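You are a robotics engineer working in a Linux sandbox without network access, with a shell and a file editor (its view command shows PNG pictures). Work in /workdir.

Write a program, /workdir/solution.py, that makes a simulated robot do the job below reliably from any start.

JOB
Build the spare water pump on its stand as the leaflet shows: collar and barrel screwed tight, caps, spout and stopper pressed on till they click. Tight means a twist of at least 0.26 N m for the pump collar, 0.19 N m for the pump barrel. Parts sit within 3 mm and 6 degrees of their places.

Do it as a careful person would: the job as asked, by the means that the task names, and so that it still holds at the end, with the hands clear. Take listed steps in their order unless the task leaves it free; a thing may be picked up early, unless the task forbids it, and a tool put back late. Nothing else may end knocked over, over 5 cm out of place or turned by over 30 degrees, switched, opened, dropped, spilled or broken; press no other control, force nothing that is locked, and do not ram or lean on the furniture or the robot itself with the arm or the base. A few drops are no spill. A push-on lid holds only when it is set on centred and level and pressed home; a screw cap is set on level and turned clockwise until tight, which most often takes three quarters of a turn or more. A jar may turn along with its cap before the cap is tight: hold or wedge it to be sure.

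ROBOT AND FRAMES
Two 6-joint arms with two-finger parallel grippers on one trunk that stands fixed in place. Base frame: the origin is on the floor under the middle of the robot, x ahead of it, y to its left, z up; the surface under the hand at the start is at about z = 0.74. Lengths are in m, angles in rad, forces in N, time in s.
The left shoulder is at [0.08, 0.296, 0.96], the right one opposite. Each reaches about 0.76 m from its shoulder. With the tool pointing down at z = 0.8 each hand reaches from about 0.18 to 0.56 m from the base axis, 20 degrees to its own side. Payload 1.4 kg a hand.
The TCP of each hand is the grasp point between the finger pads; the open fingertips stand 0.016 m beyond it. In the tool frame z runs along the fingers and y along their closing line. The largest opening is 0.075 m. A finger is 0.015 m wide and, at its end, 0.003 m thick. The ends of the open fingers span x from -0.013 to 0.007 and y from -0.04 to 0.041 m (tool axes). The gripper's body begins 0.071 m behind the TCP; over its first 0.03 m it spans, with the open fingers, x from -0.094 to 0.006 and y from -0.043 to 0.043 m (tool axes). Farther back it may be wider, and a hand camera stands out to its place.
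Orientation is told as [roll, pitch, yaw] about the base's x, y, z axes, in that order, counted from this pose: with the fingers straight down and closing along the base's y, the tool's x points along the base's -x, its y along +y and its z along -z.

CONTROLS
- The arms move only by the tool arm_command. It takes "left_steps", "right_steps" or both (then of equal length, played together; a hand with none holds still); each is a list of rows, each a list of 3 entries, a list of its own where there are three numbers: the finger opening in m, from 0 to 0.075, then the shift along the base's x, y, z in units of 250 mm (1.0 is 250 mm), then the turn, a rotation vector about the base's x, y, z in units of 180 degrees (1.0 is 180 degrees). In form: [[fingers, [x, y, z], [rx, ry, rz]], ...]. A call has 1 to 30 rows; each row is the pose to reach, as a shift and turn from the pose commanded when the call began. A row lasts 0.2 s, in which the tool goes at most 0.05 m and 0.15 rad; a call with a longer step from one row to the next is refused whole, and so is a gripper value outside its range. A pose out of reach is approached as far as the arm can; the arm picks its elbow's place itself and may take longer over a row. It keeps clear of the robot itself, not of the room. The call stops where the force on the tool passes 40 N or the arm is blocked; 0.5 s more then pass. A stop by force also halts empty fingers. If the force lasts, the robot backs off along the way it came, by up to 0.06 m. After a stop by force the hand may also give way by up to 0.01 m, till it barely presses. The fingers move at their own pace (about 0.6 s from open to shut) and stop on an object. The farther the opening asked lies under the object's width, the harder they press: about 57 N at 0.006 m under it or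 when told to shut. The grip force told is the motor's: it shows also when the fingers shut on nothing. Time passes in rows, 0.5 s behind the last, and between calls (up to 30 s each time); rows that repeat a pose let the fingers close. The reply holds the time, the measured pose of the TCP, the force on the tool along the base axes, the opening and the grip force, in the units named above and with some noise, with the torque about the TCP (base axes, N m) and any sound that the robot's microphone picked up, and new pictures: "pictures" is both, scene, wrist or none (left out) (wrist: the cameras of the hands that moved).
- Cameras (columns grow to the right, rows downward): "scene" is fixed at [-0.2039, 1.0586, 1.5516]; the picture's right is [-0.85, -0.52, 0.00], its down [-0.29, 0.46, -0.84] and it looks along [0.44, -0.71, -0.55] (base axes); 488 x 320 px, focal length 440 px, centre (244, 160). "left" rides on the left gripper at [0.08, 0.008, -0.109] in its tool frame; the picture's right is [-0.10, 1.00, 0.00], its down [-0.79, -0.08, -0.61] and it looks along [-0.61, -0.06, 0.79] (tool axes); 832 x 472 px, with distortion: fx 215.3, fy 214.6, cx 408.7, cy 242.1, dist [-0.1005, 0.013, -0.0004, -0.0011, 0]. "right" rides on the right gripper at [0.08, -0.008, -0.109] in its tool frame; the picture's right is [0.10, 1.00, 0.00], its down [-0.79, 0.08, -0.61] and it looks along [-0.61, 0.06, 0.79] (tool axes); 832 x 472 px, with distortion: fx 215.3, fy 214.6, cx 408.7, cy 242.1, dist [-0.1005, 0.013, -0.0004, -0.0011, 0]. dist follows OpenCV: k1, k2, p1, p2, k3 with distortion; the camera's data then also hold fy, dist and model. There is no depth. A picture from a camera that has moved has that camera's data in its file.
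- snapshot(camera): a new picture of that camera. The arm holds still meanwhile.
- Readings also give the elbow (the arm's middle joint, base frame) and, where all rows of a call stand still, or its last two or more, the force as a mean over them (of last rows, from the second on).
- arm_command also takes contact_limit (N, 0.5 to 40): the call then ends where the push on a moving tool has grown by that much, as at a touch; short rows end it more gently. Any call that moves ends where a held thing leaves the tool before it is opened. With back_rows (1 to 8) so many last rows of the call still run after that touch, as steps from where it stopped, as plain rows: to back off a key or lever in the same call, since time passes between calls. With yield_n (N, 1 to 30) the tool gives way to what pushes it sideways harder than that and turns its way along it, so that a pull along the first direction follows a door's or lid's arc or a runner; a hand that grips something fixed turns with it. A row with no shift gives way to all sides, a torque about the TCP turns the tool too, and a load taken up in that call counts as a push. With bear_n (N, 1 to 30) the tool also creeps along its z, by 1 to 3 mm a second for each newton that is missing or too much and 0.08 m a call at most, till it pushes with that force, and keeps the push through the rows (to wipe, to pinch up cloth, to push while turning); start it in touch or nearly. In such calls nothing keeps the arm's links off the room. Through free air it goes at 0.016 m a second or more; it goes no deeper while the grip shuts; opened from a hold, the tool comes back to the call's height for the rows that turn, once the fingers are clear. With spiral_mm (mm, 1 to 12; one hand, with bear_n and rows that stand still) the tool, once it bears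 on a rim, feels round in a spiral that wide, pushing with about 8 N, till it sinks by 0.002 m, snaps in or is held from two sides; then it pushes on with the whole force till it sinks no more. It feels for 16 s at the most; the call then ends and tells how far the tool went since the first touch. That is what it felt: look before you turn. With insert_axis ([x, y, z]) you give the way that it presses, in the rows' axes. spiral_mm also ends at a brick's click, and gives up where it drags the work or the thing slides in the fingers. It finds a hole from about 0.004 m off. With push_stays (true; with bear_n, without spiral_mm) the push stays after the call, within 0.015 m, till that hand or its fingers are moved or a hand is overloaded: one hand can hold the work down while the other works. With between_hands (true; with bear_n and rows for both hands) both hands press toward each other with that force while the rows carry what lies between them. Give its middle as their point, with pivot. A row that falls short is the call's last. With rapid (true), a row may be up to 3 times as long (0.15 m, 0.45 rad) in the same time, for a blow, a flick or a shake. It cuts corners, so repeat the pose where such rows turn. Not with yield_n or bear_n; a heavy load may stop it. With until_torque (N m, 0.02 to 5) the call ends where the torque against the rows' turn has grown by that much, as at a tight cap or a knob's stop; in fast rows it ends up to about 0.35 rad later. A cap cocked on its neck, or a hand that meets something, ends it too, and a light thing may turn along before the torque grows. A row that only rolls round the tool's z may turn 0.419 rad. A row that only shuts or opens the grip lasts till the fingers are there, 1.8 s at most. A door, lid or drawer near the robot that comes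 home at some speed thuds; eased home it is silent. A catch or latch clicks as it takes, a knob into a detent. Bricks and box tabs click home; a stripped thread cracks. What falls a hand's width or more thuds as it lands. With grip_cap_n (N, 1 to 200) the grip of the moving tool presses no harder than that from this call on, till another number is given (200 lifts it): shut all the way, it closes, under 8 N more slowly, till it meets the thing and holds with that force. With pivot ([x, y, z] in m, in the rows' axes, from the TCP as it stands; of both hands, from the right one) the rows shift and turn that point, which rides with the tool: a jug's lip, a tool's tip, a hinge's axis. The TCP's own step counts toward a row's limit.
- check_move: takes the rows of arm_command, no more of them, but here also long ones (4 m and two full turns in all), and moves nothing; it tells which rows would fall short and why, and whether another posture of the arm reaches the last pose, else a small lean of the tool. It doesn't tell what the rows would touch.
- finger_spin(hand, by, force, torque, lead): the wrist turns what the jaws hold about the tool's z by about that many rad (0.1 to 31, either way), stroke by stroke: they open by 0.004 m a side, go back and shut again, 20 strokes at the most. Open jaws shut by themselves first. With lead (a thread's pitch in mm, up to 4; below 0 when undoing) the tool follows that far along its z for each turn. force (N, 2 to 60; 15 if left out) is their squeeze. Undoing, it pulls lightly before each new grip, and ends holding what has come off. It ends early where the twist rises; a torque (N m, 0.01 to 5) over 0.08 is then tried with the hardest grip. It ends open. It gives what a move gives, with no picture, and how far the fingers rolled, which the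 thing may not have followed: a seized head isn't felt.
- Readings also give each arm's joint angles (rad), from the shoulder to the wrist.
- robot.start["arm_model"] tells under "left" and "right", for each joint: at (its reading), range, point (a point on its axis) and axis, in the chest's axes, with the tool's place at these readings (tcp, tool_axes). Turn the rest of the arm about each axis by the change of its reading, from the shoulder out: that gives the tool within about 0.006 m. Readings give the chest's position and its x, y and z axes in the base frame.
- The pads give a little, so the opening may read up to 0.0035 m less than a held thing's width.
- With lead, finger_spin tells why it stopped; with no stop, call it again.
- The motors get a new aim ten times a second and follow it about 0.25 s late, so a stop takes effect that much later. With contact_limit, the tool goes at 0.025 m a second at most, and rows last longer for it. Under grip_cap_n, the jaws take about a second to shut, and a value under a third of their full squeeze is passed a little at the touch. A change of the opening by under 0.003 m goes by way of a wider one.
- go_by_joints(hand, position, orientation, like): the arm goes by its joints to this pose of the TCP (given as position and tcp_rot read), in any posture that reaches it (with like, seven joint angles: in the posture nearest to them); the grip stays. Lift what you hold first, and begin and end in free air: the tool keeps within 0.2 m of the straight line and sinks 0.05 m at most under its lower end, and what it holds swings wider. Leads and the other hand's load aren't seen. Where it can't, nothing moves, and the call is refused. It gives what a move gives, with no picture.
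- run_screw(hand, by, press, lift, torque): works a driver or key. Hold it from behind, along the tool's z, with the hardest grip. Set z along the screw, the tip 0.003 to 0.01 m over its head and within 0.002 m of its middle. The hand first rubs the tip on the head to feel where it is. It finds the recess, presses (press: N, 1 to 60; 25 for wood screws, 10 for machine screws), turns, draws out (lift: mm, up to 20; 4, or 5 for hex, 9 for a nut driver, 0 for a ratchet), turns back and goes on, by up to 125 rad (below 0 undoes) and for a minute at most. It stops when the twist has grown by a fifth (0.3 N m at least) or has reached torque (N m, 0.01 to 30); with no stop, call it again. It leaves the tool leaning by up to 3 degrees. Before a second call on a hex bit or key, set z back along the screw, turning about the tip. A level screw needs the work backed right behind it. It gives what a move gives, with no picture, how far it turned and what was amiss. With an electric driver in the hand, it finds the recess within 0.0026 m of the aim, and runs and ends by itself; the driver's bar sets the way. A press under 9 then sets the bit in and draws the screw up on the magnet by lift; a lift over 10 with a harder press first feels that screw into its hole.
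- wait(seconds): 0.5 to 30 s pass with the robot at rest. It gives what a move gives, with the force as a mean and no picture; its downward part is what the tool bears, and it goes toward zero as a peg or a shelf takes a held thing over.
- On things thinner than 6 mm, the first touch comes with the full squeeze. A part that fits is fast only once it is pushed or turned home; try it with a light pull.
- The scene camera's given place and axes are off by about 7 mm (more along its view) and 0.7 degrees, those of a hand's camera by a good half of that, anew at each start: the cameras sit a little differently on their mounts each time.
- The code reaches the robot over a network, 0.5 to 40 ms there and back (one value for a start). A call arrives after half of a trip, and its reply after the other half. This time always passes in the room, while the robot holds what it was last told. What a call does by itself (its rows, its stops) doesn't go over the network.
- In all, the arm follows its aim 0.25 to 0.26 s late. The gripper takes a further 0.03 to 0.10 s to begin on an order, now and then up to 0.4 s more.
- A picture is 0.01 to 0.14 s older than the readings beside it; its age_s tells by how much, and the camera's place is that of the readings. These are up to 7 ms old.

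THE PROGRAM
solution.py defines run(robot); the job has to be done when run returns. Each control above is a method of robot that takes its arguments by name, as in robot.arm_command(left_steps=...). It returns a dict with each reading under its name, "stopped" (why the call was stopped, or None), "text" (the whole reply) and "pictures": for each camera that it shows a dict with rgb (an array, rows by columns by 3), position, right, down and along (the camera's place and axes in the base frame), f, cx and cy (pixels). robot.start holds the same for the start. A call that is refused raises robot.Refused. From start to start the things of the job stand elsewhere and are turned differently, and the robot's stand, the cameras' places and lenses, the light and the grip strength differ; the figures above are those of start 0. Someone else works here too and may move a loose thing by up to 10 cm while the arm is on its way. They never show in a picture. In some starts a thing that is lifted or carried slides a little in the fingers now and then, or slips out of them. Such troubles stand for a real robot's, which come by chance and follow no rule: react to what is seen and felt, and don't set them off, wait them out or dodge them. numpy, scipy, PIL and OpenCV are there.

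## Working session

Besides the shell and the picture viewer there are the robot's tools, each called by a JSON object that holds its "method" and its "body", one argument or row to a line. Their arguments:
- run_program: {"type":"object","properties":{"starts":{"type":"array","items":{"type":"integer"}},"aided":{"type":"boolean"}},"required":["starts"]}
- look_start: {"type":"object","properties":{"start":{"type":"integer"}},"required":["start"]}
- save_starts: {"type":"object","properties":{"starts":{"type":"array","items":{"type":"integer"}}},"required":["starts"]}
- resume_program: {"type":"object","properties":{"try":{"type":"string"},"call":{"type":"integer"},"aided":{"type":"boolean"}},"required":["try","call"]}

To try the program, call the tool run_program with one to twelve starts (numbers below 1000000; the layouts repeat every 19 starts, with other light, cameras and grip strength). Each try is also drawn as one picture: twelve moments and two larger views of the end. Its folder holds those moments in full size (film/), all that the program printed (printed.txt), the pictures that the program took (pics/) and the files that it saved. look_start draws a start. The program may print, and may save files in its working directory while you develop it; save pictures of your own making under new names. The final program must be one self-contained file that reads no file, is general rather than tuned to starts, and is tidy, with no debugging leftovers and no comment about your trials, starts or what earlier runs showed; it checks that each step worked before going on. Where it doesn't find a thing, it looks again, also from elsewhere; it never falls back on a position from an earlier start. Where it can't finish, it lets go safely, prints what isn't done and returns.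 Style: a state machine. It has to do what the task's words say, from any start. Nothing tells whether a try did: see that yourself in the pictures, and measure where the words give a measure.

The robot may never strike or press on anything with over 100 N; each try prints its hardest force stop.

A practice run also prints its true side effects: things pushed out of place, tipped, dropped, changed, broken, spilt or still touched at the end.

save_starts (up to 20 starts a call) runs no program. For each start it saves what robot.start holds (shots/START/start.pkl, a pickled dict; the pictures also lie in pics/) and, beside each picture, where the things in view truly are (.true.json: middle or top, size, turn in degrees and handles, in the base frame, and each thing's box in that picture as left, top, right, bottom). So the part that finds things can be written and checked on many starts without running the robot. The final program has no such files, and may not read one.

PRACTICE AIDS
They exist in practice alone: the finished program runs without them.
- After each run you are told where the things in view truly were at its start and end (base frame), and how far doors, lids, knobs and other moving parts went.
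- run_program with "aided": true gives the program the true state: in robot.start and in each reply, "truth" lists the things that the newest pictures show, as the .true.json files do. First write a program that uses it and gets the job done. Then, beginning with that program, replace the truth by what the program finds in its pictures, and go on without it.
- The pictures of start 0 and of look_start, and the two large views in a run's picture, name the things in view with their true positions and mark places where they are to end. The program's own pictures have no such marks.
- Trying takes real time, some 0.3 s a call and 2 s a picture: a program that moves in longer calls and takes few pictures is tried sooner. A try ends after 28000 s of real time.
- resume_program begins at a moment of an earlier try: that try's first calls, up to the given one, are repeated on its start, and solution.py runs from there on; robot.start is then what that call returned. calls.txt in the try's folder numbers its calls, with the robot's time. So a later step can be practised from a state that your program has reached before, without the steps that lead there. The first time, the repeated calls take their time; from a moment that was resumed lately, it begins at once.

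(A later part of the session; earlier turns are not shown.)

{"method": "run_program", "body": {
  "starts": [100,101,102,103,104,105,106,107,108,109,110,111]
}}

```text
start 100: the program ran to its end; ended at 1279 s after 524 calls; force stops 0; side effects: none; picture: runs/037_start100/film.png
truly, at the start (base frame, m): pump stand middle [0.426, 0.161, 0.794], turned -90.0 degrees; neck seal middle [0.51, 0.277, 0.754], turned -8.0 degrees; dip tube middle [0.255, 0.41, 0.791], turned 7.0 degrees; valve pin middle [0.394, 0.568, 0.758], turned -123.0 degrees; coil spring middle [0.317, 0.399, 0.766], turned -47.0 degrees; pump bellows middle [0.24, 0.132, 0.769], turned 135.0 degrees; pump plunger middle [0.287, 0.021, 0.769], turned -114.0 degrees; pump collar middle [0.417, 0.38, 0.766], turned -73.0 degrees; valve cap middle [0.501, 0.444, 0.76], turned 72.0 degrees; pump barrel middle [0.466, 0.036, 0.774], turned -24.0 degrees; push cap middle [0.312, 0.304, 0.758], turned -176.0 degrees; pump spout middle [0.34, -0.079, 0.784], turned -90.0 degrees; vent stopper middle [0.364, -0.204, 0.761], turned -43.0 degrees; pump board middle [0.376, 0.161, 0.759], turned -90.0 degrees
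truly, at the end (base frame, m): pump stand middle [0.424, 0.16, 0.794], turned -92.0 degrees; pump plunger middle [0.424, 0.16, 0.899], turned -59.0 degrees; pump collar middle [0.424, 0.161, 0.843], turned -174.0 degrees; pump barrel middle [0.424, 0.16, 0.871], turned -15.0 degrees; push cap middle [0.424, 0.16, 0.918], turned 99.0 degrees; pump spout middle [0.417, 0.234, 0.879], turned -174.0 degrees; vent stopper middle [0.428, 0.122, 0.863], turned 21.0 degrees; white lead middle [0.494, -0.44, 0.743]; white plug middle [0.585, -0.476, 0.747], turned -90.0 degrees; white plug middle [0.585, -0.404, 0.747], turned -90.0 degrees; pump board middle [0.376, 0.161, 0.759], turned -90.0 degrees; red plug middle [0.59, -0.594, 0.747], turned -90.0 degrees
The seal is in place.
The collar is in place.
The tube is in place.
The pin is in place.
The valve cap is in place.
The spring was not at its place; found it again.
Setback: the spring has moved.
The spring was not at its place; found it again.
Setback: the spring has moved.
The spring is in place.
The bellows is in place.
The plunger is in place.
The barrel is in place.
The push cap is in place.
The spout is in place.
The stopper is in place.
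The pump is built.

start 101: the program ran to its end; ended at 1336 s after 526 calls; force stops 0; side effects: none; picture: runs/037_start101/film.png
truly, at the start (base frame, m): pump stand middle [0.424, 0.084, 0.794], turned -162.0 degrees; neck seal middle [0.254, 0.483, 0.754], turned -113.0 degrees; dip tube middle [0.199, 0.345, 0.791], turned 72.0 degrees; valve pin middle [0.25, 0.1, 0.758], turned 18.0 degrees; coil spring middle [0.555, 0.356, 0.757], turned 159.0 degrees; pump bellows middle [0.425, -0.081, 0.769], turned 111.0 degrees; pump plunger middle [0.245, 0.011, 0.769], turned -104.0 degrees; pump collar middle [0.414, 0.521, 0.764], turned -72.0 degrees; valve cap middle [0.391, 0.433, 0.76], turned -16.0 degrees; pump barrel middle [0.208, -0.191, 0.774], turned -24.0 degrees; push cap middle [0.266, 0.167, 0.758], turned 40.0 degrees; pump spout middle [0.304, -0.14, 0.784], turned -90.0 degrees; vent stopper middle [0.474, -0.212, 0.761], turned -144.0 degrees; white lead middle [0.444, -0.49, 0.743]; white plug middle [0.535, -0.454, 0.747], turned -90.0 degrees; pump board middle [0.338, 0.1, 0.759], turned -90.0 degrees
truly, at the end (base frame, m): pump stand middle [0.424, 0.084, 0.794], turned -162.0 degrees; pump plunger middle [0.424, 0.084, 0.899], turned -41.0 degrees; pump collar middle [0.424, 0.086, 0.843], turned 174.0 degrees; pump barrel middle [0.424, 0.084, 0.871], turned 31.0 degrees; push cap middle [0.424, 0.084, 0.918], turned 80.0 degrees; pump spout middle [0.431, 0.158, 0.879], turned 174.0 degrees; vent stopper middle [0.42, 0.046, 0.863], turned -79.0 degrees; white lead middle [0.444, -0.49, 0.743]; white plug middle [0.535, -0.454, 0.747], turned -90.0 degrees; white plug middle [0.535, -0.526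, 0.747], turned -90.0 degrees; red plug middle [0.54, -0.644, 0.747], turned -90.0 degrees; pump board middle [0.338, 0.1, 0.759], turned -90.0 degrees; loudspeaker middle [0.663, -0.45, 0.816], turned -90.0 degrees
The seal is in place.
The collar is in place.
The tube is in place.
The pin is in place.
The valve cap is in place.
The spring is in place.
The bellows is in place.
The plunger is in place.
The barrel is in place.
The push cap is in place.
The spout is in place.
Setback: something is in the way of the right hand.
The stopper is in place.
The pump is built.

start 102: the program ran to its end; ended at 1271 s after 515 calls; force stops 0; side effects: none; picture: runs/037_start102/film.png
truly, at the start (base frame, m): pump stand middle [0.385, 0.152, 0.794], turned -90.0 degrees; neck seal middle [0.282, 0.549, 0.754], turned 151.0 degrees; dip tube middle [0.48, 0.4, 0.791], turned 83.0 degrees; valve pin middle [0.468, 0.091, 0.758], turned -9.0 degrees; coil spring middle [0.341, 0.259, 0.766], turned 108.0 degrees; pump bellows middle [0.221, 0.202, 0.769], turned -170.0 degrees; pump plunger middle [0.393, -0.084, 0.769], turned -169.0 degrees; pump collar middle [0.438, 0.548, 0.766], turned 80.0 degrees; valve cap middle [0.26, 0.475, 0.76], turned -153.0 degrees; pump barrel middle [0.385, -0.193, 0.774], turned 38.0 degrees; push cap middle [0.353, 0.348, 0.758], turned 110.0 degrees; pump spout middle [0.302, -0.089, 0.784], turned -90.0 degrees; vent stopper middle [0.341, -0.268, 0.752], turned 156.0 degrees; white lead middle [0.444, -0.44, 0.743]; white plug middle [0.535, -0.404, 0.747], turned -90.0 degrees; white plug middle [0.535, -0.476, 0.747], turned -90.0 degrees
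truly, at the end (base frame, m): pump stand middle [0.385, 0.152, 0.794], turned -89.0 degrees; pump plunger middle [0.385, 0.152, 0.899], turned -148.0 degrees; pump collar middle [0.385, 0.153, 0.843], turned 158.0 degrees; pump barrel middle [0.385, 0.152, 0.871], turned 77.0 degrees; push cap middle [0.385, 0.152, 0.918], turned 28.0 degrees; pump spout middle [0.412, 0.221, 0.879], turned 158.0 degrees; vent stopper middle [0.37, 0.116, 0.863], turned 176.0 degrees; white lead middle [0.444, -0.44, 0.743]; white plug middle [0.535, -0.476, 0.747], turned -90.0 degrees; white plug middle [0.535, -0.404, 0.747], turned -90.0 degrees; red plug middle [0.54, -0.594, 0.747], turned -90.0 degrees; pump board middle [0.335, 0.151, 0.759], turned -90.0 degrees; loudspeaker middle [0.663, -0.4, 0.816], turned -90.0 degrees
The seal is in place.
The collar is in place.
The tube is in place.
The pin is in place.
The valve cap is in place.
The spring is in place.
Setback: the bellows doesn't go in.
The bellows is in place.
The plunger is in place.
The barrel has slid in the fingers.
The barrel is in place.
The push cap is in place.
The spout is in place.
The stopper is in place.
The pump is built.

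start 103: the program ran to its end; ended at 1535 s after 615 calls; force stops 0; side effects: none; picture: runs/037_start103/film.png
truly, at the start (base frame, m): pump stand middle [0.486, 0.157, 0.794], turned 73.0 degrees; neck seal middle [0.36, 0.165, 0.754], turned 107.0 degrees; dip tube middle [0.323, 0.539, 0.791], turned -150.0 degrees; valve pin middle [0.561, 0.05, 0.758], turned -77.0 degrees; coil spring middle [0.553, 0.38, 0.766], turned -70.0 degrees; pump bellows middle [0.301, 0.058, 0.769], turned -3.0 degrees; pump plunger middle [0.468, -0.172, 0.769], turned 174.0 degrees; pump collar middle [0.334, 0.261, 0.766], turned 159.0 degrees; valve cap middle [0.498, 0.386, 0.76], turned 173.0 degrees; pump barrel middle [0.335, -0.123, 0.774], turned -106.0 degrees; push cap middle [0.438, 0.351, 0.758], turned 107.0 degrees; pump spout middle [0.404, -0.04, 0.784], turned -90.0 degrees; vent stopper middle [0.358, 0.037, 0.761], turned 12.0 degrees; pump board middle [0.438, 0.2, 0.759], turned -90.0 degrees; white lead middle [0.544, -0.39, 0.743]
truly, at the end (base frame, m): pump stand middle [0.482, 0.162, 0.794], turned 77.0 degrees; pump collar middle [0.481, 0.16, 0.843], turned -21.0 degrees; pump barrel middle [0.482, 0.162, 0.871], turned -67.0 degrees; push cap middle [0.482, 0.162, 0.918], turned 71.0 degrees; pump spout middle [0.454, 0.093, 0.879], turned -22.0 degrees; vent stopper middle [0.496, 0.197, 0.863], turned 125.0 degrees; white lead middle [0.544, -0.39, 0.743]; pump board middle [0.438, 0.2, 0.759], turned -90.0 degrees; white plug middle [0.635, -0.426, 0.747], turned -90.0 degrees; white plug middle [0.635, -0.354, 0.747], turned -90.0 degrees; red plug middle [0.64, -0.544, 0.747], turned -90.0 degrees
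The seal is in place.
The collar is in place.
The tube is in place.
The pin is in place.
The valve cap is in place.
The spring is in place.
The bellows is in place.
The plunger is in place.
The barrel is in place.
The push cap is in place.
Setback: the spout doesn't go in.
The spout is in place.
The stopper is in place.
The pump is built.

start 104: the program ran to its end; ended at 1325 s after 541 calls; force stops 0; side effects: none; picture: runs/037_start104/film.png
truly, at the start (base frame, m): pump stand middle [0.488, 0.2, 0.794], turned -90.0 degrees; neck seal middle [0.509, 0.585, 0.754], turned 75.0 degrees; dip tube middle [0.592, 0.503, 0.791], turned 90.0 degrees; valve pin middle [0.57, 0.288, 0.758], turned -54.0 degrees; coil spring middle [0.362, 0.265, 0.766], turned 141.0 degrees; pump bellows middle [0.42, -0.19, 0.769], turned 55.0 degrees; pump plunger middle [0.657, -0.142, 0.76], turned -160.0 degrees; pump collar middle [0.367, 0.578, 0.766], turned -44.0 degrees; valve cap middle [0.523, 0.31, 0.76], turned -17.0 degrees; pump barrel middle [0.485, -0.096, 0.774], turned -16.0 degrees; push cap middle [0.365, 0.085, 0.758], turned -125.0 degrees; pump spout middle [0.404, -0.04, 0.784], turned -90.0 degrees; vent stopper middle [0.481, -0.001, 0.761], turned 112.0 degrees; white lead middle [0.544, -0.39, 0.743]; white plug middle [0.635, -0.426, 0.747], turned -90.0 degrees; pump board middle [0.438, 0.2, 0.759], turned -90.0 degrees
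truly, at the end (base frame, m): pump stand middle [0.479, 0.201, 0.794], turned -93.0 degrees; pump collar middle [0.478, 0.2, 0.843], turned -26.0 degrees; pump barrel middle [0.479, 0.201, 0.871], turned 20.0 degrees; push cap middle [0.479, 0.202, 0.918], turned -105.0 degrees; pump spout middle [0.446, 0.134, 0.879], turned -25.0 degrees; white lead middle [0.544, -0.39, 0.743]; pump board middle [0.438, 0.2, 0.759], turned -90.0 degrees; white plug middle [0.635, -0.426, 0.747], turned -90.0 degrees; white plug middle [0.635, -0.354, 0.747], turned -90.0 degrees
The seal is in place.
The collar is in place.
The tube is in place.
The pin is in place.
The valve cap is in place.
The spring is in place.
The bellows is in place.
The plunger is in place.
The barrel is in place.
The push cap is in place.
The spout is in place.
The stopper is in place.
The pump is built.

start 105: the program ran to its end; ended at 1441 s after 550 calls; force stops 0; side effects: none; picture: runs/037_start105/film.png
truly, at the start (base frame, m): pump stand middle [0.353, 0.015, 0.794], turned -102.0 degrees; neck seal middle [0.224, 0.355, 0.754], turned 175.0 degrees; dip tube middle [0.228, 0.421, 0.791], turned 0.0 degrees; valve pin middle [0.392, 0.468, 0.758], turned 151.0 degrees; coil spring middle [0.347, 0.575, 0.762], turned 38.0 degrees; pump bellows middle [0.449, -0.107, 0.769], turned -95.0 degrees; pump plunger middle [0.271, -0.244, 0.769], turned -161.0 degrees; pump collar middle [0.307, 0.293, 0.766], turned -154.0 degrees; valve cap middle [0.255, 0.181, 0.76], turned 153.0 degrees; pump barrel middle [0.495, -0.225, 0.774], turned 171.0 degrees; push cap middle [0.236, -0.012, 0.758], turned -94.0 degrees; pump spout middle [0.304, -0.09, 0.784],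 turned -90.0 degrees; vent stopper middle [0.216, 0.05, 0.761], turned 13.0 degrees; pump board middle [0.338, 0.15, 0.759], turned -90.0 degrees; pump leaflet middle [0.649, 0.25, 0.873], turned -85.0 degrees
truly, at the end (base frame, m): pump stand middle [0.352, 0.015, 0.794], turned -103.0 degrees; pump plunger middle [0.352, 0.015, 0.899], turned 165.0 degrees; pump collar middle [0.351, 0.016, 0.843], turned -140.0 degrees; pump barrel middle [0.352, 0.015, 0.871], turned -149.0 degrees; push cap middle [0.352, 0.015, 0.918], turned 142.0 degrees; pump spout middle [0.305, 0.072, 0.879], turned -140.0 degrees; vent stopper middle [0.377, -0.014, 0.863], turned -23.0 degrees; white lead middle [0.444, -0.44, 0.743]; white plug middle [0.535, -0.476, 0.747], turned -90.0 degrees; white plug middle [0.535, -0.404, 0.747], turned -90.0 degrees; red plug middle [0.54, -0.594, 0.747], turned -90.0 degrees; pump board middle [0.338, 0.15, 0.759], turned -90.0 degrees; loudspeaker middle [0.663, -0.4, 0.816], turned -90.0 degrees
The seal is in place.
The collar is in place.
The spring was not at its place; found it again.
The spring was not at its place; found it again.
The tube is in place.
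The pin is in place.
The valve cap is in place.
The spring was not at its place; found it again.
Setback: the spring has moved.
The spring is in place.
The bellows is in place.
The plunger is in place.
The barrel is in place.
The push cap is in place.
The spout is in place.
The stopper is in place.
The pump is built.

start 106: the program ran to its end; ended at 1275 s after 507 calls; force stops 0; side effects: none; picture: runs/037_start106/film.png
truly, at the start (base frame, m): pump stand middle [0.348, 0.082, 0.794], turned 51.0 degrees; neck seal middle [0.211, 0.04, 0.754], turned 176.0 degrees; dip tube middle [0.452, 0.418, 0.791], turned -70.0 degrees; valve pin middle [0.472, 0.171, 0.758], turned 110.0 degrees; coil spring middle [0.222, 0.148, 0.766], turned 38.0 degrees; pump bellows middle [0.396, -0.268, 0.769], turned -144.0 degrees; pump plunger middle [0.411, -0.061, 0.769], turned -108.0 degrees; pump collar middle [0.233, 0.385, 0.766], turned -61.0 degrees; valve cap middle [0.489, 0.044, 0.76], turned -5.0 degrees; pump barrel middle [0.252, -0.109, 0.774], turned 134.0 degrees; push cap middle [0.532, -0.323, 0.749], turned -122.0 degrees; pump spout middle [0.304, -0.19, 0.784], turned -90.0 degrees; vent stopper middle [0.46, -0.241, 0.761], turned -163.0 degrees; pump board middle [0.338, 0.05, 0.759], turned -90.0 degrees; pump leaflet middle [0.636, -0.031, 0.873], turned -94.0 degrees; white plug middle [0.535, -0.504, 0.747], turned -90.0 degrees
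truly, at the end (base frame, m): pump stand middle [0.348, 0.082, 0.794], turned 51.0 degrees; pump plunger middle [0.349, 0.083, 0.899], turned -102.0 degrees; pump collar middle [0.348, 0.08, 0.843], turned -2.0 degrees; pump barrel middle [0.348, 0.082, 0.871], turned -166.0 degrees; push cap middle [0.349, 0.083, 0.918], turned -80.0 degrees; pump spout middle [0.346, 0.008, 0.879], turned -1.0 degrees; vent stopper middle [0.349, 0.12, 0.863], turned 166.0 degrees; white lead middle [0.444, -0.54, 0.743]; white plug middle [0.535, -0.504, 0.747], turned -90.0 degrees; white plug middle [0.535, -0.576, 0.747], turned -90.0 degrees; red plug middle [0.54, -0.694, 0.747], turned -90.0 degrees
The seal is in place.
The collar is in place.
The tube is in place.
The pin is in place.
The valve cap is in place.
The spring is in place.
The bellows is in place.
The plunger is in place.
The barrel is in place.
The push cap is in place.
The spout is in place.
The stopper is in place.
The pump is built.

start 107: the program ran to its end; ended at 1383 s after 559 calls; force stops 0; side effects: none; picture: runs/037_start107/film.png
truly, at the start (base frame, m): pump stand middle [0.526, -0.077, 0.794], turned -1.0 degrees; neck seal middle [0.461, 0.302, 0.754], turned 84.0 degrees; dip tube middle [0.565, 0.399, 0.791], turned 28.0 degrees; valve pin middle [0.459, 0.388, 0.758], turned -138.0 degrees; coil spring middle [0.352, 0.221, 0.766], turned 164.0 degrees; pump bellows middle [0.358, -0.005, 0.769], turned -167.0 degrees; pump plunger middle [0.414, -0.186, 0.769], turned -81.0 degrees; pump collar middle [0.383, 0.402, 0.766], turned -103.0 degrees; valve cap middle [0.321, 0.116, 0.76], turned 93.0 degrees; pump barrel middle [0.522, -0.287, 0.774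], turned -26.0 degrees; push cap middle [0.492, -0.419, 0.755], turned 147.0 degrees; pump spout middle [0.403, -0.24, 0.784], turned -90.0 degrees; vent stopper middle [0.311, -0.178, 0.761], turned -138.0 degrees; pump board middle [0.438, 0.0, 0.759], turned -90.0 degrees
truly, at the end (base frame, m): pump stand middle [0.388, -0.045, 0.794], turned -12.0 degrees; pump plunger middle [0.389, -0.045, 0.899], turned -104.0 degrees; pump collar middle [0.386, -0.044, 0.843], turned -124.0 degrees; pump barrel middle [0.388, -0.045, 0.871], turned 0.0 degrees; push cap middle [0.389, -0.045, 0.918], turned -111.0 degrees; pump spout middle [0.327, -0.003, 0.879], turned -125.0 degrees; vent stopper middle [0.419, -0.066, 0.863], turned 159.0 degrees; white lead middle [0.544, -0.59, 0.743]; white plug middle [0.635, -0.554, 0.747], turned -90.0 degrees
The seal is in place.
The collar is in place.
The tube is in place.
The pin is in place.
The valve cap is in place.
The spring is in place.
The bellows is in place.
The plunger is in place.
The barrel is in place.
The push cap is in place.
The spout is in place.
The stopper is in place.
The pump is built.

start 108: the program ran to its end; ended at 1404 s after 542 calls; force stops 0; side effects: none; picture: runs/037_start108/film.png
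truly, at the start (base frame, m): pump stand middle [0.433, 0.08, 0.794], turned 77.0 degrees; neck seal middle [0.289, 0.064, 0.754], turned 8.0 degrees; dip tube middle [0.353, 0.36, 0.791], turned 119.0 degrees; valve pin middle [0.397, 0.478, 0.749], turned 64.0 degrees; coil spring middle [0.244, 0.184, 0.766], turned 29.0 degrees; pump bellows middle [0.247, -0.102, 0.769], turned -91.0 degrees; pump plunger middle [0.465, -0.15, 0.769], turned -95.0 degrees; pump collar middle [0.485, 0.434, 0.766], turned 20.0 degrees; valve cap middle [0.263, 0.283, 0.76], turned -84.0 degrees; pump barrel middle [0.209, -0.196, 0.774], turned -122.0 degrees; push cap middle [0.556, -0.202, 0.749], turned -59.0 degrees; pump spout middle [0.304, -0.19, 0.784], turned -90.0 degrees; vent stopper middle [0.33, -0.349, 0.761], turned 36.0 degrees; pump board middle [0.338, 0.05, 0.759], turned -90.0 degrees; pump leaflet middle [0.64, 0.088, 0.873], turned -87.0 degrees
truly, at the end (base frame, m): pump stand middle [0.432, 0.079, 0.794], turned 75.0 degrees; pump plunger middle [0.433, 0.08, 0.899], turned -86.0 degrees; pump collar middle [0.431, 0.078, 0.843], turned -38.0 degrees; pump barrel middle [0.432, 0.079, 0.871], turned -10.0 degrees; push cap middle [0.433, 0.08, 0.918], turned -49.0 degrees; pump spout middle [0.386, 0.021, 0.879], turned -38.0 degrees; white lead middle [0.444, -0.54, 0.743]; white plug middle [0.535, -0.504, 0.747], turned -90.0 degrees; white plug middle [0.535, -0.576, 0.747], turned -90.0 degrees; red plug middle [0.54, -0.694, 0.747], turned -90.0 degrees; loudspeaker middle [0.663, -0.5, 0.816], turned -90.0 degrees
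The seal is in place.
The collar is in place.
The tube is in place.
The pin is in place.
The valve cap is in place.
The spring is in place.
The bellows is in place.
The plunger is in place.
The barrel is in place.
The push cap is in place.
The spout is in place.
The stopper is in place.
The pump is built.

start 109: the program ran to its end; ended at 1415 s after 579 calls; force stops 0; side effects: none; picture: runs/037_start109/film.png
truly, at the start (base frame, m): pump stand middle [0.555, -0.014, 0.794], turned -165.0 degrees; neck seal middle [0.353, 0.087, 0.754], turned -133.0 degrees; dip tube middle [0.436, 0.404, 0.791], turned -63.0 degrees; valve pin middle [0.549, 0.146, 0.758], turned -180.0 degrees; coil spring middle [0.632, 0.276, 0.766], turned -142.0 degrees; pump bellows middle [0.505, -0.404, 0.769], turned -171.0 degrees; pump plunger middle [0.355, -0.277, 0.769], turned 101.0 degrees; pump collar middle [0.571, 0.423, 0.763], turned -129.0 degrees; valve cap middle [0.583, 0.21, 0.76], turned -120.0 degrees; pump barrel middle [0.4, -0.16, 0.774], turned 179.0 degrees; push cap middle [0.616, -0.164, 0.758], turned 128.0 degrees; pump spout middle [0.453, -0.242, 0.784], turned -89.0 degrees; vent stopper middle [0.39, -0.017, 0.761], turned -71.0 degrees; pump board middle [0.483, -0.002, 0.759], turned -89.0 degrees
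truly, at the end (base frame, m): pump stand middle [0.423, -0.113, 0.794], turned -162.0 degrees; pump plunger middle [0.424, -0.112, 0.899], turned 120.0 degrees; pump collar middle [0.422, -0.112, 0.843], turned -125.0 degrees; pump barrel middle [0.423, -0.113, 0.871], turned -172.0 degrees; push cap middle [0.424, -0.112, 0.918], turned 140.0 degrees; pump spout middle [0.363, -0.07, 0.879], turned -125.0 degrees; vent stopper middle [0.454, -0.135, 0.863], turned -91.0 degrees; white lead middle [0.594, -0.59, 0.743]
The seal is in place.
The collar is in place.
The tube is in place.
The pin is in place.
The valve cap is in place.
The spring is in place.
The bellows is in place.
The plunger is in place.
The barrel is in place.
The push cap is in place.
The spout is in place.
The stopper is in place.
The pump is built.

start 110: the program ran to its end; ended at 1385 s after 556 calls; force stops 0; side effects: none; picture: runs/037_start110/film.png
truly, at the start (base frame, m): pump stand middle [0.504, 0.119, 0.794], turned -174.0 degrees; neck seal middle [0.574, 0.365, 0.754], turned -175.0 degrees; dip tube middle [0.377, 0.538, 0.791], turned -106.0 degrees; valve pin middle [0.333, -0.012, 0.758], turned 158.0 degrees; coil spring middle [0.407, 0.342, 0.766], turned -52.0 degrees; pump bellows middle [0.366, 0.131, 0.769], turned 43.0 degrees; pump plunger middle [0.378, -0.151, 0.769], turned 99.0 degrees; pump collar middle [0.676, 0.497, 0.757], turned -59.0 degrees; valve cap middle [0.347, 0.456, 0.76], turned -8.0 degrees; pump barrel middle [0.476, -0.208, 0.774], turned 61.0 degrees; push cap middle [0.513, 0.237, 0.758], turned 146.0 degrees; pump spout middle [0.404, -0.09, 0.784], turned -90.0 degrees; vent stopper middle [0.319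, -0.179, 0.761], turned 146.0 degrees; white lead middle [0.544, -0.44, 0.743]; pump board middle [0.438, 0.15, 0.759], turned -90.0 degrees; white plug middle [0.635, -0.404, 0.747], turned -90.0 degrees
truly, at the end (base frame, m): pump stand middle [0.428, 0.089, 0.794], turned -166.0 degrees; pump plunger middle [0.429, 0.089, 0.899], turned 127.0 degrees; pump collar middle [0.428, 0.091, 0.843], turned -177.0 degrees; pump barrel middle [0.428, 0.089, 0.871], turned 94.0 degrees; push cap middle [0.429, 0.089, 0.918], turned 116.0 degrees; pump spout middle [0.424, 0.164, 0.879], turned -176.0 degrees; vent stopper middle [0.431, 0.052, 0.863], turned 178.0 degrees; white lead middle [0.544, -0.44, 0.743]; white plug middle [0.635, -0.476, 0.747], turned -90.0 degrees; white plug middle [0.635, -0.404, 0.747], turned -90.0 degrees; pump board middle [0.438, 0.15, 0.759], turned -90.0 degrees
The seal is in place.
The collar is in place.
The tube is in place.
The pin is in place.
The valve cap is in place.
The spring is in place.
The bellows was not at its place; found it again.
Setback: the bellows has moved.
The bellows is in place.
The plunger is in place.
The barrel is in place.
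The push cap is in place.
The spout is in place.
The stopper is in place.
The pump is built.

start 111: the program ran to its end; ended at 1258 s after 521 calls; force stops 0; side effects: none; picture: runs/037_start111/film.png
truly, at the start (base frame, m): pump stand middle [0.369, -0.027, 0.794], turned 38.0 degrees; neck seal middle [0.318, 0.221, 0.754], turned -134.0 degrees; dip tube middle [0.339, 0.294, 0.791], turned -90.0 degrees; valve pin middle [0.531, 0.063, 0.758], turned -173.0 degrees; coil spring middle [0.403, 0.318, 0.766], turned -17.0 degrees; pump bellows middle [0.503, 0.194, 0.769], turned 80.0 degrees; pump plunger middle [0.549, -0.113, 0.769], turned -114.0 degrees; pump collar middle [0.531, 0.34, 0.766], turned 7.0 degrees; valve cap middle [0.328, 0.353, 0.76], turned 137.0 degrees; pump barrel middle [0.514, -0.352, 0.771], turned -95.0 degrees; push cap middle [0.367, 0.129, 0.758], turned 143.0 degrees; pump spout middle [0.405, -0.171, 0.784], turned -89.0 degrees; vent stopper middle [0.362, -0.334, 0.761], turned 126.0 degrees; pump board middle [0.435, 0.07, 0.759], turned -89.0 degrees
truly, at the end (base frame, m): pump stand middle [0.368, -0.027, 0.794], turned 37.0 degrees; pump plunger middle [0.368, -0.028, 0.899], turned -89.0 degrees; pump collar middle [0.367, -0.026, 0.843], turned -121.0 degrees; pump barrel middle [0.368, -0.027, 0.871], turned -22.0 degrees; push cap middle [0.368, -0.028, 0.918], turned 127.0 degrees; pump spout middle [0.305, 0.012, 0.879], turned -120.0 degrees; vent stopper middle [0.401, -0.047, 0.863], turned 105.0 degrees; white lead middle [0.544, -0.54, 0.743]; white plug middle [0.635, -0.504, 0.747], turned -90.0 degrees; white plug middle [0.635, -0.576, 0.747], turned -90.0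 degrees
The seal is in place.
The collar is in place.
The tube is in place.
The pin is in place.
The valve cap is in place.
The spring is in place.
The bellows is in place.
The plunger is in place.
The barrel is in place.
The push cap is in place.
The spout is in place.
The stopper is in place.
The pump is built.
```

```bash
cd /workdir; ls runs/037_start104 runs/037_start104/film | head -30; ls runs/037_start104/pics | tail -8; ls runs/037_start104/pics | wc -l; tail -12 runs/037_start104/calls.txt | cut -c1-200; echo; wc -l /tmp/syn.txt; grep -c "pump is built" /tmp/syn.txt; grep -n "Setback" /tmp/syn.txt | sed -e 's/ o[0-9]*\/[0-9]*//g' | cut -c1-600
```

```text
runs/037_start104:
calls.txt
film
film.png
pics
printed.txt
solution.py

runs/037_start104/film:
00_0s.png
01_55s.png
02_97s.png
03_151s.png
04_217s.png
05_318s.png
06_436s.png
07_603s.png
08_833s.png
09_973s.png
10_1141s.png
11_1325s.png
584_right.json
584_right.png
585_left.json
585_left.png
594_left.json
594_left.png
595_right.json
595_right.png
274
530 1299.7 s arm_command
531 1302.8 s arm_command
532 1306.0 s arm_command
533 1308.3 s arm_command
534 1310.7 s arm_command
535 1312.4 s arm_command
536 1313.5 s arm_command
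537 1315.5 s arm_command
538 1315.5 s snapshot
539 1315.9 s snapshot
540 1319.9 s arm_command
541 1325.2 s arm_command

30 /tmp/syn.txt
23
5:104 SLIDE54 stand:R12/18(0.1) seal:L0/18(0.1) >0.0 Setback: no way was found to move the collar. Setback: 'Sim' object has no attribute 'snapshot'. Setback: 'Sim' object has no attribute 'snapshot'. Setback: 'Sim' object has no attribute 'snapshot'. Setback: 'Sim' object has no attribute 'snapshot'. Not done: collar, tube, pin, valve cap, spring, bellows, plunger, barrel, push cap, spout, stopper. | strokes [0, 0] calls 33 rows 369 pics 10 t 29
8:107 Setback: no way was found to move the seal. Setback: 'Sim' object has no attribute 'snapshot'. Setback: 'Sim' object has no attribute 'snapshot'. Setback: 'Sim' object has no attribute 'snapshot'. Setback: 'Sim' object has no attribute 'snapshot'. Not done: seal, collar, tube, pin, valve cap, spring, bellows, plunger, barrel, push cap, spout, stopper. | strokes [0, 0] calls 16 rows 96 pics 0 t 9
13:112 seal:L0/18(0.1) >0.7 colla:L24/18(0.4) >1.2 tube:L24/18(0.4) >0.5 pin:R0/18(0.1) >0.0 valve:L24/18(0.4) >0.0 sprin:L24/18(0.4) >0.0 bello:R12/18(0.1) >0.0 plung:R12/18(0.1) >0.0 barre:R12/18(0.1) >0.0 Setback: no way was found to move the push cap. Setback: 'Sim' object has no attribute 'snapshot'. Setback: 'Sim' object has no attribute 'snapshot'. Setback: 'Sim' object has no attribute 'snapshot'. Setback: 'Sim' object has no attribute 'snapshot'. Not done: push cap, spout, stopper. | strokes [6, 6] calls 251 rows 3003 pics 86 t 75
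14:113 seal:L0/18(0.1) >0.0 Setback: no way was found to move the collar. Setback: 'Sim' object has no attribute 'snapshot'. Setback: 'Sim' object has no attribute 'snapshot'. Setback: 'Sim' object has no attribute 'snapshot'. Setback: 'Sim' object has no attribute 'snapshot'. Not done: collar, tube, pin, valve cap, spring, bellows, plunger, barrel, push cap, spout, stopper. | strokes [0, 0] calls 23 rows 253 pics 8 t 16
15:114 SLIDE88 stand:L12/18(0.1) seal:L0/18(0.1) >0.0 colla:L0/18(0.1) >3.4 tube:L12/18(0.1) >0.6 pin:L0/18(0.1) >0.0 valve:L0/18(0.1) >0.1 sprin:L12/18(0.2) >0.0 bello:L12/18(0.2) >0.0 plung:L12/18(0.1) >0.0 barre:R36/18(0.6) >0.0 Setback: no way was found to move the push cap. Setback: 'Sim' object has no attribute 'snapshot'. Setback: 'Sim' object has no attribute 'snapshot'. Setback: 'Sim' object has no attribute 'snapshot'. Setback: 'Sim' object has no attribute 'snapshot'. Not done: push cap, spout, stopper. | strokes [6, 6] calls 258 rows 2983 pics 88 t 60
19:118 seal:L-15/18(0.7) >0.4 Setback: no way was found to move the collar. Setback: 'Sim' object has no attribute 'snapshot'. Setback: 'Sim' object has no attribute 'snapshot'. Setback: 'Sim' object has no attribute 'snapshot'. Setback: 'Sim' object has no attribute 'snapshot'. Not done: collar, tube, pin, valve cap, spring, bellows, plunger, barrel, push cap, spout, stopper. | strokes [0, 0] calls 22 rows 250 pics 8 t 12
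22:121 seal:L-15/8(1.7) >0.4 colla:L0/18(0.1) >1.8 tube:L12/18(0.1) >0.6 pin:L0/18(0.1) >0.1 Setback: no way was found to move the valve cap. Setback: 'Sim' object has no attribute 'snapshot'. Setback: 'Sim' object has no attribute 'snapshot'. Setback: 'Sim' object has no attribute 'snapshot'. Setback: 'Sim' object has no attribute 'snapshot'. Not done: valve cap, spring, bellows, plunger, barrel, push cap, spout, stopper. | strokes [6, 0] calls 119 rows 1391 pics 39 t 46
```

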